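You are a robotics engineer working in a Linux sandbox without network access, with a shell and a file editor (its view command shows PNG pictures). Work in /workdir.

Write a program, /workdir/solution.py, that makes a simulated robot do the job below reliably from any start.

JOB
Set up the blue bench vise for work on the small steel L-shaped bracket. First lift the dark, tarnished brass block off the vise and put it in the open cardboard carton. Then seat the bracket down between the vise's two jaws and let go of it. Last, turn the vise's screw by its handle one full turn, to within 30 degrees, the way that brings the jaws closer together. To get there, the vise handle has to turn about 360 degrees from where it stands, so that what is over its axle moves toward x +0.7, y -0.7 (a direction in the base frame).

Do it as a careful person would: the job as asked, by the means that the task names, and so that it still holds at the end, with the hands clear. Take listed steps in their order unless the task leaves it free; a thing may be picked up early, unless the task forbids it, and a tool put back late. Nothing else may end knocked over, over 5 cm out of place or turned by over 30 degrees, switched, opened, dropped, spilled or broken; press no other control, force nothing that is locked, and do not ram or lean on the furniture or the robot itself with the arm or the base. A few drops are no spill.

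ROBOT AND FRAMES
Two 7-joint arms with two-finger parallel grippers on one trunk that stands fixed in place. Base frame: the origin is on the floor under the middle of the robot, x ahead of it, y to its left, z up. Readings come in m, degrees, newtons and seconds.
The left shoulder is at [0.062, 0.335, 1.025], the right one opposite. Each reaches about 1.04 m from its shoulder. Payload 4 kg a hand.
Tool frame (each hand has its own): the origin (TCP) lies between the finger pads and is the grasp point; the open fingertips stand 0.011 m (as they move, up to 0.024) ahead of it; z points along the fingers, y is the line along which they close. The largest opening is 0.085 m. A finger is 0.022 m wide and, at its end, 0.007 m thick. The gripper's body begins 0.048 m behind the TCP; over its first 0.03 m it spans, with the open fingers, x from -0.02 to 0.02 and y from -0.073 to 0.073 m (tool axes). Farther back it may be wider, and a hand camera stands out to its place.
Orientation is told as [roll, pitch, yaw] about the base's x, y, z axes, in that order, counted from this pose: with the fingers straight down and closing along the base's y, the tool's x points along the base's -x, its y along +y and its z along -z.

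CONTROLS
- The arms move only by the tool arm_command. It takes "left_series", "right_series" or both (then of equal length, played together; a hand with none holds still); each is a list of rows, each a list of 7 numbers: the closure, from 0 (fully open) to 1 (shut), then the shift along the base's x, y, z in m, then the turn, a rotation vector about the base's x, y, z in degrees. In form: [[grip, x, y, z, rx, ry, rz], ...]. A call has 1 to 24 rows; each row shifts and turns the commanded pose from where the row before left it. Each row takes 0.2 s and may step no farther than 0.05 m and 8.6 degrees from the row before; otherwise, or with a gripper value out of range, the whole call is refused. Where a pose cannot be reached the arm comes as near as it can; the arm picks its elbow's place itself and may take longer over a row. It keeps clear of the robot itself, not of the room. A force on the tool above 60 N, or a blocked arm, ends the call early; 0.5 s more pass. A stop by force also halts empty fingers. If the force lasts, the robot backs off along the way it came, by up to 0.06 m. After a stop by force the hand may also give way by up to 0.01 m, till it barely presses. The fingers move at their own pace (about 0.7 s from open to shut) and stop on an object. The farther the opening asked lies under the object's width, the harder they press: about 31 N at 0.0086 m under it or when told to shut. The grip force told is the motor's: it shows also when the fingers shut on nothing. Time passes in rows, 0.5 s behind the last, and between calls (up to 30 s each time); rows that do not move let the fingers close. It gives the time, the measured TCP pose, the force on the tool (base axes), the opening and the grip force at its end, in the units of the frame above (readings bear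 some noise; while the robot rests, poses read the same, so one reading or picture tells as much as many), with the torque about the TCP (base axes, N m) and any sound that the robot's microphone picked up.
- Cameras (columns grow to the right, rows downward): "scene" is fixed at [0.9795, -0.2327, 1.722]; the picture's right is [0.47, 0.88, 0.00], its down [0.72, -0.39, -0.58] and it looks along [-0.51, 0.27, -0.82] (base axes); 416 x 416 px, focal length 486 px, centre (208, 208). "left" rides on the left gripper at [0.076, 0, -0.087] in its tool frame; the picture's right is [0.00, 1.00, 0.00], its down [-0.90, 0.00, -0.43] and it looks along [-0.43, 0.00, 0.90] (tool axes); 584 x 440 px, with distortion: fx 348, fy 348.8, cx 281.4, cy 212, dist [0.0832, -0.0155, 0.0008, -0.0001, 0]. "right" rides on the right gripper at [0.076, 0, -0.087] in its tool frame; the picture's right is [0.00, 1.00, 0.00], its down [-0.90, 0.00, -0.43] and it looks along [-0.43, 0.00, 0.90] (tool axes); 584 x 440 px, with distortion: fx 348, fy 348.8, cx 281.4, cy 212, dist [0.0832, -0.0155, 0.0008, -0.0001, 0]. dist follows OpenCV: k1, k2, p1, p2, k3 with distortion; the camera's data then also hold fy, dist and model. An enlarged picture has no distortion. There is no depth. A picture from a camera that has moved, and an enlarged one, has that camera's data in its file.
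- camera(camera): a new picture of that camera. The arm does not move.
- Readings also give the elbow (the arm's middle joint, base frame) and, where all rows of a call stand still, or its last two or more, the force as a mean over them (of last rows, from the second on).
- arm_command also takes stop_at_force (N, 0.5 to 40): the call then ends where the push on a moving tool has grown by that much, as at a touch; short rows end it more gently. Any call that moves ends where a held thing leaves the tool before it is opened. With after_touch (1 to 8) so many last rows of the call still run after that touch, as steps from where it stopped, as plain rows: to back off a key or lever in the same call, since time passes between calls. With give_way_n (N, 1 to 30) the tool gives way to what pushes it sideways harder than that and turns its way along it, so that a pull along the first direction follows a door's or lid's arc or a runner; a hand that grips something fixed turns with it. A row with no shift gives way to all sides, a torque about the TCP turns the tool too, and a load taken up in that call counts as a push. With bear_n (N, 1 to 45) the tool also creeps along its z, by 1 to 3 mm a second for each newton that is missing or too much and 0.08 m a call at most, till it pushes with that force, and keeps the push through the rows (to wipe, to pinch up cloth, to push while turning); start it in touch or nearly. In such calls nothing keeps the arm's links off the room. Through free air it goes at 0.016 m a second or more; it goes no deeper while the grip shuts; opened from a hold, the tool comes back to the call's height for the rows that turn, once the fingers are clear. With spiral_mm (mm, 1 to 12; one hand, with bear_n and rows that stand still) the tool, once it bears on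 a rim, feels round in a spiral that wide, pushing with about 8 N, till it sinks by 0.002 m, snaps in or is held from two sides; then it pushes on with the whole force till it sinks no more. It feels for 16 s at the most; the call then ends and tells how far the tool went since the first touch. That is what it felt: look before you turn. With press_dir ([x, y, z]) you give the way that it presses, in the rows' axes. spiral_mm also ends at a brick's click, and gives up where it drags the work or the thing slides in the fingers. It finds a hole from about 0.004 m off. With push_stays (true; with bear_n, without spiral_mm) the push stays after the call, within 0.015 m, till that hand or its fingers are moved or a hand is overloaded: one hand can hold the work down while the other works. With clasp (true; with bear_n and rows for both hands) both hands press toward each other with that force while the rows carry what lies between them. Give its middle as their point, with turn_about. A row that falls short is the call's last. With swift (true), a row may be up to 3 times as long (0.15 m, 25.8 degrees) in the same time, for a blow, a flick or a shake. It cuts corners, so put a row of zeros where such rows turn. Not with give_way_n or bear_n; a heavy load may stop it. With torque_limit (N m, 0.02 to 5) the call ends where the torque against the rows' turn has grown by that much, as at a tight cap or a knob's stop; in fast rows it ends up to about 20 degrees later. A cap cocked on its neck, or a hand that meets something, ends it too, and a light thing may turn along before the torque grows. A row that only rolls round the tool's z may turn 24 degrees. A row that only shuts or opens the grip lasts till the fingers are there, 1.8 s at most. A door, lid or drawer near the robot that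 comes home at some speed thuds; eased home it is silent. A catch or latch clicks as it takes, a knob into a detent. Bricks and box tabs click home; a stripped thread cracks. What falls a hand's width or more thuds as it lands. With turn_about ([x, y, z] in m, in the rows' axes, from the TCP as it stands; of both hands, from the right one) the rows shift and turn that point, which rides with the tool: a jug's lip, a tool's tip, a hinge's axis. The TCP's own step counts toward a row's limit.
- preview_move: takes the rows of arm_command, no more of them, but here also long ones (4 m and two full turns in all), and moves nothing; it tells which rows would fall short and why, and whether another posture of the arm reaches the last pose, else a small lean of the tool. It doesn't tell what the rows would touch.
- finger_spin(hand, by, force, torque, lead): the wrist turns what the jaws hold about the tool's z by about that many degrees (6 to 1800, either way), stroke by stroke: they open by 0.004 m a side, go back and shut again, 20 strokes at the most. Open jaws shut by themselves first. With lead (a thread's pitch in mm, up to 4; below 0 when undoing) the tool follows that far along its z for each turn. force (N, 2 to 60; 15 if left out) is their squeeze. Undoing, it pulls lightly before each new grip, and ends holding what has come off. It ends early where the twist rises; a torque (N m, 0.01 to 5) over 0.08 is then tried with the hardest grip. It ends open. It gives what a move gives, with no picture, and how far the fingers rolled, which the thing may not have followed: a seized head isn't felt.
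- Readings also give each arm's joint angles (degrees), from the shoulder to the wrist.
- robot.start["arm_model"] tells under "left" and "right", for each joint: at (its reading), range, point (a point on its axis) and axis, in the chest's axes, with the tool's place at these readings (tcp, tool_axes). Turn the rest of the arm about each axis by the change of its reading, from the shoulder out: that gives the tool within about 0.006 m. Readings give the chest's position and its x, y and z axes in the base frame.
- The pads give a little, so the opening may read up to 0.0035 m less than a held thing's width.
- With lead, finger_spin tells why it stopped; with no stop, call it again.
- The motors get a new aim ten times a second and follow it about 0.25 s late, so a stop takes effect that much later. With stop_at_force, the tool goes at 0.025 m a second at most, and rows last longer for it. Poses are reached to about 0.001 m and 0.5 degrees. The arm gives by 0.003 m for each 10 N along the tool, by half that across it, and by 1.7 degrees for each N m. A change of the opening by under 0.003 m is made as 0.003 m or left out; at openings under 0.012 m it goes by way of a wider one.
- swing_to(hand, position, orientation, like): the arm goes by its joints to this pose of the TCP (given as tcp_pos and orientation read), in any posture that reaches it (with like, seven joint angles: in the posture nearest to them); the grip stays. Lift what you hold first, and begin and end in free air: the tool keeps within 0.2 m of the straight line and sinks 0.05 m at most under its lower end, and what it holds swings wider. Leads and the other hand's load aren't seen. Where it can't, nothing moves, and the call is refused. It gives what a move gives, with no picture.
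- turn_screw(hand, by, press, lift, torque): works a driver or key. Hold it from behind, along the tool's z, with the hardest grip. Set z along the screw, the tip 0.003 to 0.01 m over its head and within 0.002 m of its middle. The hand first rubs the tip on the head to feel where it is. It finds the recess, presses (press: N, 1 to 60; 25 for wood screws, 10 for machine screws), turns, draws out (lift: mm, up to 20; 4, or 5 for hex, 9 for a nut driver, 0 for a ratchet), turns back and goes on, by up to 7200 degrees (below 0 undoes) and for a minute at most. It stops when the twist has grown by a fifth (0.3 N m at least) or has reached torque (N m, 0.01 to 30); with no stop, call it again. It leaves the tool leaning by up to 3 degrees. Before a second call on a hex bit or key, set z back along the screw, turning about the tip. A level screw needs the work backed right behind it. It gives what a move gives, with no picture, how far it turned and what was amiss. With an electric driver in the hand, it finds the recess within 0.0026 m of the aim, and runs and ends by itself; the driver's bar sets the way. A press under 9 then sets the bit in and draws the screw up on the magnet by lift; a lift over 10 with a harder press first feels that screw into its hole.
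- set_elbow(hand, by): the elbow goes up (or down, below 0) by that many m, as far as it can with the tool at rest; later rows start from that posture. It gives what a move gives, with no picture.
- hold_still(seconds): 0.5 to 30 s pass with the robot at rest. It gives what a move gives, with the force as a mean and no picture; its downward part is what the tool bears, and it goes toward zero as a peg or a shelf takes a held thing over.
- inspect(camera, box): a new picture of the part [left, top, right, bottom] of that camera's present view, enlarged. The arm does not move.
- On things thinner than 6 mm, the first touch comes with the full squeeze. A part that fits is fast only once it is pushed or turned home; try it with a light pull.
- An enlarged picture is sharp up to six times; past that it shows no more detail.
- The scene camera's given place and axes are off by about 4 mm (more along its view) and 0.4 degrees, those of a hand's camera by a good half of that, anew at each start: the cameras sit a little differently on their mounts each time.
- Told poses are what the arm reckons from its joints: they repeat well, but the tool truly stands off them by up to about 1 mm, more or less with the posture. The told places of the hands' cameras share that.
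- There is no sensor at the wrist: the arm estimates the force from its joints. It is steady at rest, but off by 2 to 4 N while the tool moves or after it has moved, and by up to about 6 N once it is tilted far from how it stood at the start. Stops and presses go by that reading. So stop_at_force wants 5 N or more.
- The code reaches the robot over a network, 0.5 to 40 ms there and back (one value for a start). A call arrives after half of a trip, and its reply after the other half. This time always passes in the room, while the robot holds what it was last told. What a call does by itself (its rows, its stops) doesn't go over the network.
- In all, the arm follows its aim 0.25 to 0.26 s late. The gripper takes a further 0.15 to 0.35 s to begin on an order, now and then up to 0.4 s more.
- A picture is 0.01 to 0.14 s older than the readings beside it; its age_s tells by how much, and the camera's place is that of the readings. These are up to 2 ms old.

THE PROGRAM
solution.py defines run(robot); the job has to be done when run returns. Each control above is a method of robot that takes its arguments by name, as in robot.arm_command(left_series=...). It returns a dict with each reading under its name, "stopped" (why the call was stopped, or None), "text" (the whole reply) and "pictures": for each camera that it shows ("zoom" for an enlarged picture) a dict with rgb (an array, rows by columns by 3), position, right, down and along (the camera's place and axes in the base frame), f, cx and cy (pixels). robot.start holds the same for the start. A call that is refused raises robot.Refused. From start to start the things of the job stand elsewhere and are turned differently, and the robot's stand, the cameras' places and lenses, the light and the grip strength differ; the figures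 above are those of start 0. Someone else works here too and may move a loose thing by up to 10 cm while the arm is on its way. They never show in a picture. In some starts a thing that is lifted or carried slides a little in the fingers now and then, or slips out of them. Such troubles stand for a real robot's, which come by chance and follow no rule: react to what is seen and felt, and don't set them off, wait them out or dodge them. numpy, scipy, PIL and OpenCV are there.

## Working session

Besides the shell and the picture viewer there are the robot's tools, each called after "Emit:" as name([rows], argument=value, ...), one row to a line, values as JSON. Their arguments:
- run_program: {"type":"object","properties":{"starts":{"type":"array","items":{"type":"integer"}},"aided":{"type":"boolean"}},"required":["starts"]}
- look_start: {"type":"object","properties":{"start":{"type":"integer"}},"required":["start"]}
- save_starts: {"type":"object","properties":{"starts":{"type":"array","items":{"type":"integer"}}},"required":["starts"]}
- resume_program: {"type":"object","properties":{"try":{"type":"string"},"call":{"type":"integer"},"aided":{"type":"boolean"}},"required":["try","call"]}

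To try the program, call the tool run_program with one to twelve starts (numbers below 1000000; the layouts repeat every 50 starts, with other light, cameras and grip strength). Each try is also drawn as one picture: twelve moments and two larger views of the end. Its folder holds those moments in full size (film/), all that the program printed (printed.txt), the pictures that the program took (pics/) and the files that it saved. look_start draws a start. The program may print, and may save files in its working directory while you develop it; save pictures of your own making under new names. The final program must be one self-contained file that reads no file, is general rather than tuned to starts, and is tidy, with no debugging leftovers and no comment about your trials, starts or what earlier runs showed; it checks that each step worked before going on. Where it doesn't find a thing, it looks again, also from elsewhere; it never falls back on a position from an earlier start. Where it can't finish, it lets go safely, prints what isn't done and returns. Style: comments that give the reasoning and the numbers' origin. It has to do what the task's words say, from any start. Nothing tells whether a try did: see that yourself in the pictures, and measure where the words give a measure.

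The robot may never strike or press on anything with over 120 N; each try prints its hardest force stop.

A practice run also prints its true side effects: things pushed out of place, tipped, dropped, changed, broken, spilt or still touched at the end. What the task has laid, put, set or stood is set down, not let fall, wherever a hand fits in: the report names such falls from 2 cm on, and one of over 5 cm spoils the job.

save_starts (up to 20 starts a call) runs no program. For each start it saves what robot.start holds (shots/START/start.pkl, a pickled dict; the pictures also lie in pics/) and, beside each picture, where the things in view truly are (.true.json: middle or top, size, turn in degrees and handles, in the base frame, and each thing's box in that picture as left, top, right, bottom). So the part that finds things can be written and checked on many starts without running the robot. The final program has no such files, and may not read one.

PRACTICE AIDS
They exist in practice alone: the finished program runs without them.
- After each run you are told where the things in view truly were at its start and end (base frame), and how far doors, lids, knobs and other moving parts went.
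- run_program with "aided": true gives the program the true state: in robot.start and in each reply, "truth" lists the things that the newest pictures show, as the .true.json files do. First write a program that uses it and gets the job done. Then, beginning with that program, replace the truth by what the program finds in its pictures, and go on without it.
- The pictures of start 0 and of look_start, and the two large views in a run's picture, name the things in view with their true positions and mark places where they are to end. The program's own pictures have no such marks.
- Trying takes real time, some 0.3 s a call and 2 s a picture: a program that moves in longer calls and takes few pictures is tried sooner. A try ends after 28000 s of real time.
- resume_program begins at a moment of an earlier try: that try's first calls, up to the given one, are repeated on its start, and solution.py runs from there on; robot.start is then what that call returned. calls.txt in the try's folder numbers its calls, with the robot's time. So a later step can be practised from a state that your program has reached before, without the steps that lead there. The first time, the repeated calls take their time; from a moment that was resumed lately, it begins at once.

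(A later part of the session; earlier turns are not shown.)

```bash
cd /workdir; cat src/e_arms.py src/f_scene.py
```

```text
# ---------------------------------------------------------------- the robot

class Failed(Exception):
    """A step did not work; whoever catches this looks again and has another go."""


class Lost(Failed):
    """The thing is no longer between the fingers."""


class Arms:
    """The robot's controls in terms of poses."""

    def __init__(self, robot):
        self.robot, self.readings = robot, robot.start
        self.closure = dict.fromkeys(SIDES, 0.0)
        self.mount_error = {side: mount_error(View(robot.start["pictures"][side]), self.pose(side))
                            for side in SIDES}

    def pose(self, side):
        pose = shift(self.readings[side + "_tcp_pos"])
        angles = Rotation.from_euler("xyz", self.readings[side + "_orientation"], degrees=True)
        pose[:3, :3] = angles.as_matrix() @ np.diag([-1, 1, -1])
        return pose

    def width(self, side):
        return float(np.clip(self.readings[side + "_gripper_width"], 0, OPEN))

    def rows(self, side, poses):
        poses = np.vstack([self.pose(side)[None], poses])
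        return np.c_[np.full(len(poses) - 1, self.closure[side]), np.diff(place_of(poses), axis=0),
                     rotvec_between(poses[:-1], poses[1:])].tolist()

    def reaches(self, side, poses):
        # A preview takes 24 rows at most, but long ones.
        picked = np.unique(np.linspace(0, len(poses) - 1, 24).round().astype(int))
        reply = self.robot.preview_move(**{side + "_series": self.rows(side, poses[picked])})
        return "fall short" not in reply["text"]

    def follow(self, side, poses, **guard):
        """Move through the poses. Tells whether something stopped the hand."""
        rows = self.rows(side, poses)
        for i in range(0, len(rows), 24):
            self.readings = self.robot.arm_command(**{side + "_series": rows[i:i + 24]}, **guard)
            if self.readings["stopped"]:
                return True
        return False

    def go(self, side, goal, step=STRIDE, **guard):
        return self.follow(side, line(self.pose(side), goal, step), **guard)

    def open_to(self, side, width):
        closure = 1 - width / OPEN
        if closure != self.closure[side]:
            self.closure[side] = closure
            self.follow(side, self.pose(side)[None])

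    def view(self, camera, box=None):
        if box is None:
            reply = self.robot.camera(camera=camera)
        else:
            reply = self.robot.inspect(camera=camera, box=box)
        picture, = reply["pictures"].values()
        if camera not in SIDES:
            return View(picture)
        tool = self.pose(camera)
        return View(picture, tool[:3, :3] @ self.mount_error[camera],
                    [(tool, hand_shape(self.width(camera))[:9])])


# ---------------------------------------------------------------- the scene

BENCH_HEIGHT = 0.89    # to begin the search with; the vise's fit then measures it
WOOD = np.array([0.68, 0.16, 4.85])    # the bench's tint in neutral light
# Ranges of tint relative to the bench's, so that the light and the camera's cast cancel out.
BROWN = (-0.22, 0.3), (-0.15, 0.14), (-9, 9)
STEEL_BLUE = (-1.5, -0.8), (-0.2, 0.2), (-9, 9)
OLIVE = (-0.5, 0.4), (0.18, 0.55), (-9, 9)
SILVER = (-0.85, -0.4), (-0.25, 0.02), (-0.4, 9)
SURE = 0.5


class Thing:
    """A thing's shape and colour, the ways it can lie (rotation vectors; rest_costs for those
    it may be laid in), the turns that leave it the same, and where it was last seen."""

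    def __init__(self, name, boxes, colour, step, rests=(0 * Z,), rest_costs=(), same=(), holds=()):
        self.name, self.boxes, self.colour, self.step, self.holds = name, boxes, colour, step, holds
        self.rests, self.rest_costs = turn(rests), np.array(rest_costs, float)
        self.same = turn([0 * Z, *same])
        self.corners = corners(boxes)
        self.size = np.linalg.norm(np.ptp(self.corners, axis=0))
        self.outline = Outline(boxes, self.size / 25)
        self.body = np.vstack([grid(*np.linspace(b[0:6:2], b[1:6:2], 7)[1::2].T) for b in boxes])
        self.pose = None

    def standing(self, poses, floor=0.0):
        lowest = apply(poses, self.corners)[..., 2].min(-1)
        return shift(np.multiply.outer(floor - lowest, Z)) @ poses

    def apart(self, a, b):
        """How far the corners lie apart between two poses, at the most."""
        return np.linalg.norm(apply(a, self.corners) - apply(b, self.corners), axis=-1).max(-1)

    def settle(self, pose):
        """Of the poses that look the same, keep the most upright, then the nearest to the last."""
        poses = pose @ self.same
        turning = 0 if self.pose is None else detour(self.pose, poses)
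        self.pose = poses[np.argmax(poses[:, 2, 2] + 0.5 * poses[:, 2, 0] - 0.1 * turning)]


class Clutter:
    """How high anything else on the bench may stand. A line of sight that ends on bare wood has
    passed through empty air, and nothing here overhangs empty air by much."""
    CELL = 6 * MM
    LEVELS = np.array([4, 15, 30, 45, 65, 90, 120, 160, 200, 250]) * MM

    def __init__(self, frame):
        self.frame = frame @ shift([-1.0, -0.02, 0])
        self.cells = apply(self.frame, grid(np.arange(240) * self.CELL, np.arange(95) * self.CELL,
                                            self.LEVELS))
        self.unknown = np.ones(len(self.cells), bool)
        self.heights = np.zeros((240, 95), np.float32)

    def update(self, views, solids):
        for view in views:
            # Closing the mask passes over paint spots and screw heads.
            width = 1 + 2 * round(0.008 * view.f / (view.eye[2] - self.frame[2, 3]))
            bare = cv2.morphologyEx(view.mask(BROWN), cv2.MORPH_CLOSE, np.ones((width, width)))
            clear = self.unknown & (view.sample(bare, self.cells) > 0)
            clear[clear] = ~hidden(view.eye, self.cells[clear], solids)
            self.unknown &= ~clear
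        count = np.cumprod(self.unknown.reshape(-1, len(self.LEVELS)), 1).sum(1)
        heights = np.r_[0, self.LEVELS[1:], 0.5][count]
        # The solids are planned round exactly, so they don't count here.
        floor = self.cells[::len(self.LEVELS)]
        for pose, boxes in solids:
            heights[inside(boxes + np.array([-10, 10, -10, 10, -200, 200, 0]) * MM,
                           apply(inverse(pose), floor))] = 0
        self.heights = cv2.dilate(heights.reshape(240, 95).astype(np.float32), np.ones((3, 3)))

    def cost(self, points):
        """It levels off under FEASIBLE, as the heights are only upper bounds."""
        local = apply(inverse(self.frame), points).astype(np.float32)
        heights = cv2.remap(self.heights, local[..., 1] / self.CELL, local[..., 0] / self.CELL,
                            cv2.INTER_LINEAR)
        depth = np.minimum(heights - local[..., 2], heights / 2).max(1)
        return 4 * np.tanh(np.maximum(depth, 0) / 0.02)


class Scene:
    """What the cameras have shown."""

    def __init__(self, arms):
        self.arms = arms
        self.vise = Thing("vise", np.vstack([VISE_BODY, VISE_SLIDE]), STEEL_BLUE, 10 * MM)
        self.crank = Thing("crank", CRANK, None, None)
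        self.carton = Thing("carton", CARTON, BROWN, 10 * MM, same=[180 * Z])
        flips = [180 * unit(v) for v in (X, Z, X + Z, X - Z)]
        self.block = Thing("block", BLOCK, OLIVE, 6 * MM, [0 * X, 90 * X], [0],
                           [90 * Y, 180 * Y, 270 * Y, *flips], BLOCK_HOLDS)
        self.bracket = Thing("bracket", BRACKET, SILVER, 3 * MM, [0 * X, -90 * Y, -135 * X], [0, 1.5],
                             [180 * unit(Y + Z)], BRACKET_HOLDS)
        self.in_carton = Site(self.carton, CARTON_FLOOR * Z, (0.04, 0.02), 6, CARTON_TOP)
        self.in_vise = Site(self.vise, BEAM_TOP * Z, (0.006, 0.012), 20, JAW_TOP - BEAM_TOP)
        self.clutter = Clutter(np.eye(4))
        self.wood = {}
        self.views = []

    def solids(self, without=None):
        things = [self.vise, self.crank, self.carton, self.block, self.bracket]
        solids = [(t.pose, t.boxes) for t in things if t is not without and t.pose is not None]
        return solids + ([] if self.vise.pose is None else [(self.vise.pose, BENCH)])

    def bench(self):
        """The bench between the vise and the carton, behind the front of the vise's base plate."""
        along = (inverse(self.vise.pose) @ self.carton.pose)[0, 3]
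        return Site(self.vise, (along / 2, 0.11, 0), (max(abs(along) / 2, 0.1), 0.09), 45, 0)

    def lies_in(self, thing, site):
        points = apply(inverse(site.frame()) @ thing.pose, thing.corners)
        floor = (0.055, 0.035) if site is self.in_carton else (0.02, 0.015)
        return (np.abs(points.mean(0)[:2]) < floor).all() and abs(points[:, 2].min()) < 8 * MM

    def places_to_search(self, thing):
        if thing.pose is not None:
            yield thing.pose
        for along in (0, -0.25, -0.5):
            yield self.vise.pose @ shift([along, 0.12, 0])

    def look(self, camera, box=None):
        view = self.arms.view(camera, box)
        woody = (np.abs(view.tint - WOOD) < [0.33, 0.2, 1]).all(2)
        if box is None and woody.mean() > 0.12:
            self.wood[camera] = np.median(view.tint[woody], axis=0)
        view.tint -= self.wood.get(camera, WOOD)
        if box is None:
            self.views.append(view)
        return view

    def map_clutter(self):
        self.clutter.update(self.views, self.solids()[:-1])
        self.views = []

    def floors(self, thing):
        """Points that the thing might stand on."""
        def level(frame, x0, x1, y0, y1, z):
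            return apply(frame, grid(np.arange(x0, x1, thing.step), np.arange(y0, y1, thing.step), [z]))

        if self.vise.pose is None:
            return level(np.eye(4), -0.3, 1.2, -1.1, 1.1, BENCH_HEIGHT)
        vise = self.vise.pose
        spots = [level(vise, -0.9, 0.11, -0.04, 0.4, 0)]
        if thing.holds:
            spots += [level(vise, -0.05, 0.05, -0.05, 0.05, JAW_TOP),
                      level(vise, -0.015, 0.016, -0.015, 0.016, BEAM_TOP),
                      level(vise, -0.055, 0.056, -0.01, 0.11, PLATE_TOP)]
            if self.carton.pose is not None:
                spots.append(level(self.carton.pose, -0.055, 0.055, -0.035, 0.035, CARTON_FLOOR))
        return np.vstack(spots)

    def others(self, thing):
        """The solids that can hide the thing or be in its way."""
        return [] if thing is self.vise else self.solids(thing)

    def score(self, thing, view, pose, least=0.8):
        """Edges where the outline is, and the thing's colour within it but not round about."""
        others = self.others(thing) + view.fingers
        edges = match(thing.outline, view, pose[None], 0.6 * MM, others, least)[0]
        body = apply(pose, thing.body)
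        body = body[view.shows(body) & ~hidden(view.eye, body, others)]
        mask = view.mask(thing.colour)
        within = view.sample(mask, body).sum() / max(len(body), 1)
        around = 0 if thing is self.carton else view.ring(mask, place_of(pose), 0.65 * thing.size)
        return edges * min(1, 0.2 + 1.3 * within) * min(1, 1.25 - around)

    def search(self, thing, view):
        """The likeliest poses in a view, with their scores, best first."""
        others = self.others(thing) + view.fingers
        spots = self.floors(thing)
        middles = spots + Z * np.ptp(thing.corners[:, 2]) * 0.4
        mask = view.mask(thing.colour)
        within = view.ring(mask, middles, 0.15 * thing.size)
        order = np.argsort(view.ring(mask, middles, 0.65 * thing.size) - within)
        order = order[within[order] > 0.15]
        spots = spots[order[~hidden(view.eye, middles[order], others if thing.holds else [])][:3000]]
        # Spots in one tile are seen from about the same side, so the same edges show.
        tiles = np.unique((unit(spots - view.eye) * 4).round(), axis=0, return_inverse=True)[1]
        yaws = np.arange(0, 180 if thing in (self.carton, self.block) else 360, 12)
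        found = []
        for tile, rest, yaw in itertools.product(np.unique(tiles), thing.rests, yaws):
            poses = shift(spots[tiles == tile]) @ thing.standing(turn(Z * yaw) @ rest)
            scores = match(thing.outline, view, poses, thing.step * 0.4, least=0.8)
            found += [(scores[i], poses[i]) for i in np.argsort(scores)[-3:]]
        guesses = [] if thing.pose is None else [thing.pose]
        for _, pose in sorted(found, key=lambda pair: -pair[0]):
            if len(guesses) < 24 and all(thing.apart(pose, guess) > 2 * thing.step for guess in guesses):
                guesses.append(pose)
        slides = [X, Y, Z] if thing is self.vise else [X, Y]
        poses = [refine(thing.outline, view, pose, slides, [Z], thing.step * 0.4, others)
                 for pose in guesses]
        return sorted(((self.score(thing, view, pose), pose) for pose in poses
                       if gap(thing.boxes, pose[None], others)[0] > -4 * MM), key=lambda pair: -pair[0])

    def find(self, thing, camera, view=None):
        """Look for the thing in a picture, enlarging the likeliest places if it shows small."""
        view = view or self.look(camera)
        tried = []
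        for score, pose in self.search(thing, view):
            if len(tried) == 3 or score < 0.25 or any(distance(pose, p) < thing.size for p in tried):
                continue
            tried.append(pose)
            span = thing.size * view.f / np.linalg.norm(place_of(pose) - view.eye)
            if span < 130:
                half = max(0.9 * span, 35)
                middle = np.clip(view.project(place_of(pose)), half, view.size - half)
                box = np.r_[middle - half, middle + half].round().astype(int).tolist()
                score, pose = (self.search(thing, self.look(camera, box)) or [(0, pose)])[0]
            if score > SURE:
                self.place(thing, pose)
                return True
        return False

    def place(self, thing, pose):
        thing.settle(pose)
        if thing is self.vise:
            if self.crank.pose is None:
                self.clutter = Clutter(pose)
            self.crank.pose = crank_poses(pose, 0)

    def refit(self, thing, view):
        pose = refine(thing.outline, view, thing.pose, [X, Y], [], 2 * MM,
                      self.solids(thing) + view.fingers)
        if self.score(thing, view, pose, 0.5) > SURE:
            self.place(thing, pose)

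    def find_in_hand(self, thing, view, tool):
        """Between the pads a thing can only slide and twist in their plane."""
        across, closing, along = tool[:3, :3].T
        slides = grid(*[np.arange(-5, 6) * 3 * MM] * 2) @ [across, along]
        guesses = []
        for twist in range(-40, 41, 10):
            poses = shift(slides) @ turned(thing.pose, closing * twist)
            guesses.append(poses[match(thing.outline, view, poses, 1.5 * MM, view.fingers).argmax()])
        poses = [refine(thing.outline, view, pose, [across, closing, along], [closing], 1.2 * MM, view.fingers)
                 for pose in [thing.pose, *guesses]]
        scores = np.array([self.score(thing, view, pose, 0.3) for pose in poses])
        best = np.argmax(scores - 0.5 * detour(thing.pose, np.array(poses)))
        self.last_score = scores[best]
        if scores[best] > 0.3:
            thing.pose = poses[best]
        return scores[best] > 0.3

    def find_crank(self, camera, expected, doubt):
        """The crank's angle within doubt of the expected one, or None if it doesn't show."""
        view, vise, crank = self.look(camera), self.vise.pose, self.crank
        others = self.solids(crank) + view.fingers
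        poses = crank_poses(vise, expected + np.arange(-doubt, doubt, 4.0))
        scores = [match(crank.outline, view, pose[None], 3 * MM, others)[0] for pose in poses]
        # Sliding across the view takes up the error of the vise's place.
        poses = [refine(crank.outline, view, pose, view.axes[:2], [vise[:3, 1]], 2 * MM, others)
                 for pose in poses[np.argsort(scores)[-10:]]]
        scores = [match(crank.outline, view, pose[None], 0.6 * MM, others)[0] for pose in poses]
        self.last_score = max(scores)
        if max(scores) < 0.3:
            return None
        angle = expected + rotvec_between(crank_poses(vise, expected), poses[np.argmax(scores)]) @ vise[:3, 1]
        crank.pose = crank_poses(vise, angle)
        return angle
```

```bash
cd /workdir; cat src/g_job.py dev/tail.py
```

```text
# ---------------------------------------------------------------- the job

TOUCH = 7     # N: the force reading wanders by up to 4 N while the arm moves


class Job:
    def __init__(self, robot):
        self.arms = Arms(robot)
        self.scene = Scene(self.arms)
        self.planner = Planner(self.scene)
        self.active = None     # the hand that is away from its parking place
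        self.held = None       # the thing in that hand, and how the hand holds it
        self.hold = self.grasp = None

    # Moving about

    def travel(self, side, goal):
        """Through free air, with whatever the hand holds; the other hand makes room first."""
        if self.active not in (None, side):
            self.park(self.active)
        self.active = side
        hand = hand_shape(self.arms.width(side))
        if self.held:
            points = apply(inverse(self.grasp), corners(self.held.boxes))
            hand = np.vstack([hand, np.r_[np.c_[points.min(0), points.max(0)].ravel(), 0]])
        ways = self.planner.paths(side, self.arms.pose(side), goal, hand, self.held)
        near, poses = next((way for way in ways[:8] if self.arms.reaches(side, way[1])), ways[0])
        # Where it may brush something the hand goes guarded, which also makes it slow.
        self.arms.follow(side, poses, **({"stop_at_force": 15} if near > 2 else {}))
        self.check_hold()
        now = self.arms.pose(side)
        if distance(now, goal) > 8 * MM or np.linalg.norm(rotvec_between(now, goal)) > 5:
            raise Failed("the arm did not get where it was sent")

    def park(self, side):
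        self.travel(side, parked(side))
        self.active = None

    def check_hold(self):
        if self.held and ("left the" in (self.arms.readings["stopped"] or "")
                          or self.arms.width(self.active) < self.hold.width - 5 * MM):
            thing, self.held = self.held, None
            thing.pose = self.arms.pose(self.active) @ inverse(self.grasp)
            raise Lost(f"the {thing.name} is not in the fingers")

    def advance(self, side, goal, step=5 * MM):
        """Guarded, so slowly. Gives how far the hand stopped short."""
        self.arms.go(side, goal, step, stop_at_force=TOUCH)
        return distance(self.arms.pose(side), goal)

    def withdraw(self, side, way):
        self.arms.go(side, shift(way) @ self.arms.pose(side), 10 * MM, stop_at_force=20)

    # Looking

    def look_at(self, points, away, direction, without):
        hands = {side: self.arms.pose(side) for side in ([self.active] if self.held else SIDES)}
        side, tool = self.planner.best_view(points, away, direction, hands, without)
        self.travel(side, tool)
        if not self.held:
            self.arms.open_to(side, OPEN)
        return side

    def locate(self, thing):
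        """Find the thing with a hand camera: where it was last, else where the scene camera sees
        it, else along the bench; from above at first, then from other sides."""
        def leads():
            if thing.pose is not None:
                yield thing.pose, 0.27, -Z
            if self.scene.find(thing, "scene"):
                yield thing.pose, 0.27, -Z
            for direction in (-Z, *unit(RANDOM.normal(size=(2, 3)) * [0.4, 0.4, 0] - Z)):
                for place in self.scene.places_to_search(thing):
                    yield place, 0.35, direction

        for pose, away, direction in leads():
            try:
                side = self.look_at(apply(pose, thing.corners), away, direction, thing)
            except Lost:
                raise
            except Failed:
                continue
            if self.scene.find(thing, side):
                return
        raise LookupError(f"the {thing.name} can't be found")

    # Picking up and laying down

    def pick_up(self, thing, pick):
        side, planned = pick.side, thing.pose
        self.travel(side, pick.raised())
        self.arms.open_to(side, OPEN)
        if not self.scene.find(thing, side):
            raise Failed(f"the {thing.name} is not where it was")
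        if detour(planned, thing.pose) > 0.12:    # some 10 mm and 7 degrees
            raise Failed(f"the {thing.name} lies otherwise than it seemed")
        tool = thing.pose @ inverse(planned) @ pick.tool
        self.arms.open_to(side, pick.hold.wide)
        self.arms.go(side, shift(pick.way) @ tool)
        if self.advance(side, tool) > 3 * MM:
            self.withdraw(side, pick.way)
            raise Failed(f"the hand met something on its way to the {thing.name}")
        self.arms.open_to(side, 0)
        if abs(self.arms.width(side) - pick.hold.width) > 5 * MM:
            self.arms.open_to(side, max(pick.hold.wide, self.arms.width(side) + 8 * MM))
            self.withdraw(side, pick.way)
            raise Failed(f"the fingers did not close on the {thing.name} as planned")
        self.held, self.hold, self.grasp = thing, pick.hold, pick.grasp
        self.withdraw(side, pick.way)
        self.check_hold()

    def set_down(self, place):
        """Lower the held thing until it touches, and let go only then."""
        side = place.side
        self.arms.go(side, place.raised())
        # The last stretch is straight down, in short rows for a gentle stop, to 8 mm below.
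        short = self.advance(side, shift(place.way * 0.08) @ place.tool)
        if short < 3 * MM:
            short = self.advance(side, shift(-8 * MM * Z) @ place.tool, 1.5 * MM) - 8 * MM
        else:
            short += 0.08 * np.linalg.norm(place.way)
        self.check_hold()
        if not (self.arms.readings["stopped"] and short < 12 * MM):
            self.arms.go(side, place.raised(), 10 * MM)
            raise Failed(f"the {self.held.name} did not touch down where it should")
        self.let_go(place.way)

    def let_go(self, way):
        side = self.active
        self.held.pose = self.arms.pose(side) @ inverse(self.grasp)
        self.held = None
        self.arms.open_to(side, self.hold.loose)
        self.withdraw(side, way)
        self.arms.open_to(side, OPEN)

    def lay_down(self, place, site):
        """Over the site, look afresh at it and at the thing in the fingers, as either may have
        shifted, and plan anew; go down once that plan starts where the hand is."""
        side, thing = place.side, self.held
        for _ in range(5):
            try:
                self.travel(side, place.raised())
                view, now = self.scene.look(side), self.arms.pose(side)
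                thing.pose = now @ inverse(self.grasp)
                if not self.scene.find_in_hand(thing, view, now):
                    self.held = None
                    raise Lost(f"the {thing.name} does not show between the fingers")
                self.grasp = inverse(thing.pose) @ now
                if site is self.scene.in_vise:
                    self.scene.refit(site.owner, view)
                if site is self.scene.in_carton and not self.scene.find(site.owner, side, view):
                    self.locate(site.owner)
                    now = self.arms.pose(side)
                place = self.planner.best_placing(side, thing, self.hold, self.grasp, site, now)
                if place.cost > FEASIBLE:
                    return False
                if detour(now, place.raised()) < 0.25:    # some 25 mm and 14 degrees
                    self.set_down(place)
                    return True
            except Lost:
                raise
            except Failed as trouble:
                print(f"Trying again: {trouble}.")
        return False

    def lay_aside(self):
        """Put the held thing on a free part of the bench."""
        side, bench = self.active, self.scene.bench()
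        place = self.planner.best_placing(side, self.held, self.hold, self.grasp, bench,
                                          self.arms.pose(side))
        if not self.lay_down(place, bench):
            raise LookupError(f"there is no place for the {self.held.name}")

    def plan(self, thing, site):
        """The grasp that can pick the thing up may not fit into the site. Then it goes to a spot
        on the bench first, from which either hand takes it the better way."""
        def cost(plan):
            return sum(move.cost for move in plan)

        self.scene.map_clutter()
        direct = self.planner.best_transfer(thing, site)
        if cost(direct) > 3.5:
            bench = self.scene.bench()
            second = self.planner.best_transfer(thing, site, source=bench)
            first = self.planner.best_transfer(thing, bench, afterwards=second[0])
            if max(cost(first), cost(second)) + 1.5 < cost(direct):
                return *first, bench
        return *direct, site

    def bring(self, thing, site):
        fresh = False
        for _ in range(12):
            try:
                if not (fresh and self.scene.find(thing, self.active)):
                    self.locate(thing)
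                fresh = True
                if self.scene.lies_in(thing, site):
                    return
                pick, place, target = self.plan(thing, site)
                if pick.cost > FEASIBLE:
                    fresh = False
                    raise Failed(f"no grasp reaches the {thing.name}")
                self.pick_up(thing, pick)
                if not self.lay_down(place, target):
                    self.lay_aside()
            except Failed as trouble:
                print(f"Trying again: {trouble}.")
                if self.active and not self.held:
                    self.arms.open_to(self.active, OPEN)
        raise LookupError(f"the {thing.name} could not be put in its place")

    # The screw

    def read_crank(self, expected, doubt):
        """From above, a level crank looks the same as one 15 degrees off; so look from the front."""
        vise = self.scene.vise.pose
        points = place_of(knob_places(vise, np.arange(0, 360, 90)))
        for aside in RANDOM.normal(size=4) * 0.3:
            side = self.look_at(points, 0.25, unit(vise[:3, :3] @ [aside, 0.8, -1]), self.scene.crank)
            angle = self.scene.find_crank(side, expected, doubt)
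            if angle is not None:
                return angle
        raise LookupError("the crank can't be made out")

    def turn_screw(self):
        """The hand counts the turn as it leads the knob round; the camera checks where it ends."""
        angle, goal = self.read_crank(0, 180), None
        for _ in range(8):
            end = angle + 360 if goal is None else goal
            try:
                reached = self.crank(angle, end)
            except Failed as trouble:
                print(f"Trying again: {trouble}.")
                reached = angle
            if reached != angle:
                goal = end
            # Until the hand has had the knob, it may be at the other end of the bar.
            angle = self.read_crank(reached, 180 if goal is None else 90)
            if goal is not None and abs(goal - angle) < 15:
                return
        raise LookupError("the screw could not be turned all the way")

    def crank(self, angle, goal):
        """Take the knob, lead it round and let go. Gives the angle up to which the hand had it."""
        vise, arms = self.scene.vise.pose, self.arms
        _, side, holding = min(self.planner.best_cranking(side, np.linspace(angle, goal, 13))
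                               for side in SIDES)
        way = -0.06 * (vise @ holding)[:3, 2]
        self.travel(side, shift(way) @ knob_places(vise, angle) @ holding)
        arms.open_to(side, KNOB_WIDTH + 24 * MM)
        if self.advance(side, knob_places(vise, angle) @ holding) < 3 * MM:
            arms.open_to(side, 0)
        while angle != goal and abs(arms.width(side) - KNOB_WIDTH) < 3 * MM:
            end = np.clip(goal, angle - 60, angle + 60)
            if arms.follow(side, knob_places(vise, np.linspace(angle, end, 9)[1:]) @ holding):
                break
            angle = end
        arms.open_to(side, KNOB_WIDTH + 24 * MM)
        self.withdraw(side, way)
        self.scene.crank.pose = crank_poses(vise, angle)
        return angle

    # All of it

    def work(self, to_do):
        scene = self.scene
        self.locate_vise()
        self.locate(scene.carton)
        self.bring(scene.block, scene.in_carton)
        to_do.pop(0)
        self.bring(scene.bracket, scene.in_vise)
        to_do.pop(0)
        self.turn_screw()
        to_do.pop(0)

    def locate_vise(self):
        self.scene.find(self.scene.vise, "scene")
        for side in SIDES:
            self.park(side)
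        self.locate(self.scene.vise)

    def finish(self):
        if self.held:
            self.advance(self.active, shift(-0.3 * Z) @ self.arms.pose(self.active))
            self.let_go(0.06 * Z)
        if self.active:
            self.park(self.active)


def run(robot):
    to_do = ["put the block in the carton", "seat the bracket in the vise", "turn the screw"]
    job = Job(robot)
    try:
        job.work(to_do)
    except (LookupError, Failed, robot.Refused) as trouble:
        print(f"Stopped: {trouble}. Not done: {'; '.join(to_do)}.")
    job.finish()


# ================================================================ DEBUG TAIL (practice only)
import pickle, time, traceback
np.set_printoptions(suppress=True, linewidth=200, precision=1)
LOG = []
NAMES = {'tarnished brass manifold': 'block', 'empty pump carton': 'carton', 'corner brace': 'bracket', 'vise jaws': 'vise', 'vise handle': 'crank'}
def true_pose(name, t):
    if name == 'vise': return shift([*t['top'][:2], 0.89]) @ turn(Z * t['yaw'])
    if name == 'carton': return shift([*t['centre'][:2], 0.89]) @ turn(Z * t['yaw'])
    if name == 'block': return shift(t['centre']) @ turn(Z * (t['yaw'] - 90))
    if name == 'bracket': return shift([*t['centre'][:2], t['foot_top_z'][0] + 0.0125]) @ turn(Z * (t['yaw'] + 180))
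class Spy:
    def __init__(s, robot): s.r = robot; s.start = robot.start; s.Refused = robot.Refused; s.truth = {}; s.n = 0; s.shown = set(); s.note(robot.start)
    def note(s, reply):
        t = reply.get('truth')
        if t and 'pictures' in reply and reply['pictures']: s.shown = set()
        for x in (t['things'] if isinstance(t, dict) else t or []):
            if x['name'] in NAMES: s.truth[NAMES[x['name']]] = x; s.shown.add(NAMES[x['name']])
    def __getattr__(s, name):
        def call(**kw):
            r = getattr(s.r, name)(**kw); s.n += 1
            if name != 'preview_move': s.note(r)
            if name == 'arm_command':
                h = 'left' if 'left_series' in kw else 'right'; rows = kw[h + '_series']
                extra = [k for k in r if 'reach' in k or 'sound' in k or 'heard' in k or 'micro' in k]
                if VERBOSE or r['stopped'] or extra: print(f"   #{s.n} {h[0]} n{len(rows)} g{rows[0][0]:.2f} {'S%d' % kw['stop_at_force'] if 'stop_at_force' in kw else ''} t{r['time']} p{np.array(r[h+'_tcp_pos'])/MM} w{r[h+'_gripper_width']/MM:.1f} F{np.array(r[h+'_wrist_force'])} q{np.round(r[h+'_joint angles']).astype(int)}", (r['stopped'] or '')[:90], [(k, r[k]) for k in extra] or '')
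            if name == 'preview_move' and 'fall short' in r['text']: print('   preview:', [str(v)[:260] for k, v in r.items() if 'fall short' in k])
            return r
        return call
def wrap(cls, name, after):
    f = getattr(cls, name)
    def g(self, *a, **k):
        t0 = time.process_time(); r = f(self, *a, **k); o = after(self, r, time.process_time() - t0, *a, **k)
        return r if o is None else o[0]
    setattr(cls, name, g)
def err(sc, th, pose):
    t = sc.arms.robot.truth.get(th.name)
    if t is None or th.name == 'crank': return ''
    P = true_pose(th.name, t) @ th.same; k = np.argmin(np.linalg.norm(rotvec_between(P, pose), axis=1))
    return f"err {(place_of(pose) - place_of(P[k])) / MM} {rotvec_between(P[k], pose)} tilt{t.get('tilt')}"
def after_look(sc, v, dt, camera, box=None):
    spy = sc.arms.robot
    LOG.append(dict(n=spy.n, camera=camera, box=box, eye=v.eye, axes=v.axes, fingers=v.fingers, wood=sc.wood.get(camera, WOOD), truth=dict(spy.truth), shown=set(spy.shown), asked=[],
                    held=JOB[0].held and JOB[0].held.name, grasp=JOB[0].grasp, poses={t.name: t.pose for t in (sc.vise, sc.crank, sc.carton, sc.block, sc.bracket)}))
    v.entry = LOG[-1]
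def after_search(sc, r, dt, th, v, *a, **k):
    v.entry['asked'].append(th.name)
    print(f"  search {th.name} in #{v.entry['n']} {v.entry['camera']}{' zoom' if v.entry['box'] else ''} {dt:.1f}s", *([f'{r[0][0]:.2f}', err(sc, th, r[0][1])] if r else ['nothing']))
def off_truth(sc, th):
    P = true_pose(th.name, sc.arms.robot.truth[th.name]) @ th.same
    return distance(P[0], th.pose), np.linalg.norm(rotvec_between(P, th.pose), axis=1).min()
def after_find(sc, r, dt, th, camera, view=None, **k):
    spy = sc.arms.robot
    if not spy.truth:
        if not r: print('  not found', th.name, camera)
        return
    shown = th.name in [e for e in LOG if not e['box']][-1]['shown']
    level = th.name in spy.truth and (spy.truth[th.name].get('tilt') or 0) < 3
    d, a = off_truth(sc, th) if r and th.name in spy.truth else (0, 0)
    wrong = r and level and (d > (0.04 if camera == 'scene' else 0.007) or (a > 12 and camera != 'scene'))
    if wrong: print(f'  !!WRONG {th.name} {camera} #{spy.n} {d/MM:.0f} mm {a:.0f} deg')
    if not r: print(f'  {"!!MISSED" if shown else "not found"} {th.name} {camera} #{spy.n}')
    if CHEAT and level and (wrong or not r):
        if not shown:
            return (False,)
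        if th.holds:
            v = sc.views[-1]; P = true_pose(th.name, spy.truth[th.name]); half = max(35, 0.9 * th.size * v.f / np.linalg.norm(place_of(P) - v.eye))
            if half < 120:
                m = np.clip(v.project(place_of(P)), half, v.size - half); sc.look(camera, np.r_[m - half, m + half].round().astype(int).tolist()).entry['asked'].append(th.name)
        sc.place(th, true_pose(th.name, spy.truth[th.name])); return (True,)
def desc(m, V):
    z = (inverse(V) @ m.tool)[:3, 2]
    return f'{m.side[0]} w{m.hold.width/MM:.0f} c{m.cost:.1f} lean{angle_between(z,-Z):.0f}@{np.degrees(np.arctan2(z[1],z[0])):.0f} tilt{np.degrees(np.arccos(min(1,np.abs((m.tool@inverse(m.grasp))[2,:3]).max()))):.0f}'
wrap(Scene, 'look', after_look); wrap(Scene, 'search', after_search); wrap(Scene, 'find', after_find)
wrap(Planner, 'best_transfer', lambda p, r, dt, *a, **k: print(f'  plan {dt:.0f}s', list(k), *[desc(m, p.scene.vise.pose) + ' |' for m in r]))
wrap(Planner, 'best_placing', lambda p, r, dt, *a: print(f'  placing {dt:.0f}s', desc(r, p.scene.vise.pose), f'detour {detour(a[-1], r.raised()):.2f}'))
wrap(Planner, 'best_cranking', lambda p, r, dt, *a: print(f'  cranking {r[1]} c{r[0]:.1f} z', r[2][:3, 2] * 10))
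wrap(Scene, 'find_crank', lambda s, r, dt, *a: LOG[-1]['asked'].append('crank') or print(f'  crank {s.last_score:.2f} {dt:.0f}s lean {angle_between(LOG[-1]["axes"][2], -Z):.0f} at', r and round(r, 1), 'true', s.arms.robot.truth.get('crank', {}).get('now')))
wrap(Scene, 'find_in_hand', lambda s, r, dt, th, v, tool: v.entry['asked'].append('hand') or print(f'  in hand {s.last_score:.2f}', th.name, r, err(s, th, th.pose), 'moved', place_of(JOB[0].grasp @ inverse(v.fingers[0][0]) @ th.pose) / MM, rotvec_between(np.eye(4), JOB[0].grasp @ inverse(v.fingers[0][0]) @ th.pose)))
def cheat_hand(s, r, dt, th, v, tool):
    if CHEAT and not r: print('  !!MISSED in hand'); return (True,)
wrap(Scene, 'find_in_hand', cheat_hand)
wrap(Job, 'advance', lambda j, r, dt, *a: print(f'  advance short {r/MM:.1f}'))
wrap(Job, 'pick_up', lambda j, r, dt, *a: print(f'  picked w{j.arms.width(j.active)/MM:.1f}'))
JOB = []
wrap(Job, '__init__', lambda j, r, dt, *a: JOB.append(j))
real_run = run
def run(robot):
    spy = Spy(robot); t0 = time.time()
    try: real_run(spy)
    except Exception: print(traceback.format_exc())
    pickle.dump(LOG, open('log.pkl', 'wb'))
    print(f'END real {time.time() - t0:.0f}s cpu {time.process_time():.0f}s calls {spy.n} pictures {len(LOG)} robot {JOB[0].arms.readings["time"]}s')
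```

```bash
cd /workdir; cat dev/data.py dev/t_search.py dev/t_hand.py dev/tools.py dev/t_find.py; ls runs; ls runs/008_start14
```

```text
# loads a run's looks: entries with .view
import pickle, glob, json, os, re
from PIL import Image
def true_pose(name, t):
    if name == 'vise': return shift([*t['top'][:2], 0.89]) @ turn(Z * t['yaw'])
    if name == 'carton': return shift([*t['centre'][:2], 0.89]) @ turn(Z * t['yaw'])
    if name == 'block': return shift(t['centre']) @ turn(Z * (t['yaw'] - 90))
    if name == 'bracket': return shift([*t['centre'][:2], t['foot_top_z'][0] + 0.0125]) @ turn(Z * (t['yaw'] + 180))
def looks(run):
    log = pickle.load(open(run + '/log.pkl', 'rb'))
    fs = [f for f in sorted(glob.glob(run + '/pics/*.png')) if not os.path.basename(f).startswith('000_')]
    if len(fs) != len(log): print('MISMATCH', run, len(fs), len(log))
    for e, f in zip(log, fs): e['file'] = f
    sc = Scene(None)
    class A: pass
    sc.arms = A()
    cache = run + '/wood.pkl'
    if os.path.exists(cache): W = pickle.load(open(cache, 'rb'))
    else:
        W = []
        for e in log[:len(fs)]:
            if len(e['wood']) == 3: W.append(e['wood']); continue
            e['wood'] = 0
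            if not e['box']: sc.arms.view = lambda c, b: view_of(e); sc.look(e['camera'])
            W.append(sc.wood.get(e['camera'], WOOD))
        pickle.dump(W, open(cache, 'wb'))
    for e, w in zip(log, W): e['wood'] = w
    return log[:len(fs)]
def view_of(e):
    p = json.load(open(e['file'][:-3] + 'json')); p['rgb'] = np.array(Image.open(e['file']).convert('RGB'))
    v = View(p, e['eye'] - np.array(p['position']), e['fingers']); v.tint -= e['wood']; return v
def scene_of(e):
    sc = Scene(None)
    for t in (sc.vise, sc.crank, sc.carton, sc.block, sc.bracket): t.pose = e['poses'][t.name]
    return sc
def off(th, pose, t):
    P = true_pose(th.name, t) @ th.same
    return distance(P[0], pose) / MM, np.linalg.norm(rotvec_between(P, pose), axis=1).min()
import sys,glob
for f in sorted(glob.glob('src/*.py'))+['dev/tools.py','dev/data.py']: exec(open(f).read())
name=sys.argv[1]; mode=sys.argv[2]; ims=[]; ST=[]
for run in sys.argv[3:]:
  for e in looks(run):
    if e['held']==name or name not in e['truth'] or (mode=='asked' and name not in e['asked']): continue
    if e['poses']['vise'] is None and name!='vise': continue
    v=view_of(e); sc=scene_of(e); th=getattr(sc,name); t=e['truth'][name]; t0=time.time()
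    th.pose=None
    if e['n']>int(os.environ.get('N',9999)): continue
    r=sc.search(th,v); dt=time.time()-t0
    P=true_pose(name,t); lim=40 if e['camera']=='scene' else 8
    offs=[off(th,p,t) for _,p in r]
    good=[(s,o) for (s,p),o in zip(r,offs) if o[0]<lim and (o[1]<12 or t.get('tilt',0) and t['tilt']>3)]
    near=[s for (s,p),o in zip(r,offs) if o[0]<max(lim,15) and not(o[0]<lim and (o[1]<12 or t.get('tilt',0) and t['tilt']>3))]
    bad=[s for (s,p),o in zip(r,offs) if o[0]>=max(lim,15)]
    vis=name in e['shown'] and v.shows(apply(P,th.corners)).mean()
    g=good[0][0] if good else 0; b=max(bad+[0]); n=max(near+[0])
    flag='!!' if max(b,n)>float(os.environ.get('T',9)) or (vis==1 and (g<0.5 or g<max(b,n))) or (b>0.5 and b>g) else ''
    ST.append((e['camera']=='scene',bool(e['box']),vis==1,g,n,b))
    if flag or os.environ.get('ALL'): print(e['file'][5:].replace('pics/','').replace('.png','').ljust(26),'vis %.1f d%3.0f good %.2f'%(vis,np.linalg.norm(place_of(P)-v.eye)*100,g),'(%4.1f %3.0f)'%good[0][1] if good else ' '*10,'near %.2f bad %.2f %.1fs'%(n,b,dt),flag,flush=True)
    if flag and r:
        if max(b,n)>0.4: r=[x for x,o in zip(r,offs) if x[0]==max(b,n)]
        c=v.project(place_of(r[0][1])); h=max(35,int(th.size*v.f/np.linalg.norm(place_of(r[0][1])-v.eye))); k=150/h
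        im=show(v,[(th.outline,r[0][1],sc.solids(th)+v.fingers)],k,k<3); im=np.pad(im,((300,300),(300,300),(0,0))); x,y=(np.clip(c,0,v.size)*k).astype(int)+300
        ims.append(label(im[y-150:y+150,x-150:x+150].copy(),e['file'][5:].replace('pics/','')+' %.2f'%r[0][0]))
if ims: sheet(ims[:30],6,f'dev/m_{name}.png')
ST=np.array(ST,float)
for a in (1,0):
  for z in (0,1):
    m=(ST[:,0]==a)&(ST[:,1]==z); k=m&(ST[:,2]==1)
    if k.any(): print('scene' if a else 'hand','zoom' if z else 'full','n',m.sum(),'good q0/10/50',np.quantile(ST[k,3],[0,.1,.5]).round(2),'near q90/100',np.quantile(ST[m,4],[.9,1]).round(2),'bad q90/100',np.quantile(ST[m,5],[.9,1]).round(2))
import sys,glob
for f in sorted(glob.glob('src/*.py'))+['dev/tools.py','dev/data.py']: exec(open(f).read())
ims=[]
for run in sys.argv[1:]:
  for e in looks(run):
    if e['held'] and e['camera']!='scene' and not e['box']:
        v=view_of(e); sc=scene_of(e); th=getattr(sc,e['held']); tool=e['fingers'][0][0]; th.pose=p0=tool@inverse(e['grasp']); t0=time.time()
        s0=sc.score(th,v,p0)
        r=sc.find_in_hand(th,v,tool); print(e['file'],th.name,r,round(s0,2),round(sc.last_score,2),(inverse(tool)@th.pose-inverse(tool)@p0)[:3,3]/MM,rotvec_between(p0,th.pose)@tool[:3,:3],time.time()-t0)
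        for p in (p0,th.pose): ims.append(label(show(v,[(th.outline,p,v.fingers)],2,True)[280:800,360:800].copy(),e['file'][5:]))
sheet(ims,4,'dev/m.png')
import pickle,json,glob,time,os,sys
np.set_printoptions(suppress=True,linewidth=200,precision=4)
def show(view,items,s=1.0,edges=False):
    im=cv2.resize(view.rgb[:,:,::-1],None,fx=s,fy=s,interpolation=cv2.INTER_CUBIC)
    if edges:
        yy,xx=np.nonzero(view.edges); im[np.minimum((yy+.5)*s,im.shape[0]-1).astype(int),np.minimum((xx+.5)*s,im.shape[1]-1).astype(int)]=(255,255,0)
    for it in items:
        o,T=it[:2]
        pts,al=o.seen(view,T); pts=pts[~hidden(view.eye,apply(T,pts),it[2] if len(it)>2 else ())]
        for q in (view.project(apply(T,pts))+.5)*s-.5: cv2.circle(im,tuple(np.round(q*16).astype(int)),14,(0,0,255),-1,cv2.LINE_AA,4)
    return im
def sheet(ims,cols,path):
    H=max(i.shape[0] for i in ims); W=max(i.shape[1] for i in ims)
    ims=[np.pad(i,((0,H-i.shape[0]),(0,W-i.shape[1]),(0,0))) for i in ims]
    while len(ims)%cols: ims.append(ims[0]*0)
    cv2.imwrite(path,np.vstack([np.hstack(ims[i:i+cols]) for i in range(0,len(ims),cols)]))
def label(im,t): cv2.putText(im,str(t),(3,14),0,0.5,(0,0,0),3); cv2.putText(im,str(t),(3,14),0,0.5,(0,255,0),1); return im
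def truth(s):
    T={}
    for c in ('scene','left','right'):
        for x in json.load(open(f'shots/{s}/pics/000_{c}.true.json'))['things']: T[x['name']]=x
    return T
def vise_true(T):
    b=T['tarnished brass manifold']; return shift([*b['centre'][:2],0.89])@turn(Z*(b['yaw']-90))
def start(s): return pickle.load(open(f'shots/{s}/start.pkl','rb'))
for f in sorted(__import__('glob').glob('src/*.py'))+['dev/tools.py']: exec(open(f).read())
class FakeArms:
    def view(s,camera,box=None): return View(s.pic)
ims=[]
for s in map(int,sys.argv[1:]):
    T=truth(s); V=vise_true(T); A=FakeArms(); A.pic=start(s)['pictures']['scene']; sc=Scene(A); v=sc.look('scene'); items=[]; print(s,end=' ')
    c=T['empty pump carton']; b=T['corner brace']
    for th,P in ((sc.vise,V),(sc.carton,shift([*c['centre'][:2],.89])@turn(Z*c['yaw'])),(sc.bracket,shift([*b['centre'][:2],.9025])@turn(Z*(b['yaw']+180)))):
        t0=time.time(); r=sc.search(th,v); th.pose=P
        if not r: print(th.name,'none',end=' | '); continue
        sc.place(th,r[0][1]); wrong=[x[0] for x in r if distance(x[1],P)>0.04]
        print(th.name,'%.2f (wrong %.2f) d%3.0f a%3.0f %.1fs'%(r[0][0],max(wrong+[0]),distance(th.pose,P)/MM,np.linalg.norm(rotvec_between(th.pose,P)),time.time()-t0),end=' | ')
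        items.append((th.outline,th.pose))
    print(flush=True); ims.append(label(show(v,items,1),s))
sheet(ims,6,'dev/m%s.png'%sys.argv[1])
003_start0
004_start14
005_start14
006_start14
007_start0
008_start1
008_start14
008_start16
008_start22
008_start30
008_start4
calls.txt
film
film.png
log.pkl
pics
printed.txt
solution.py
wood.pkl
```

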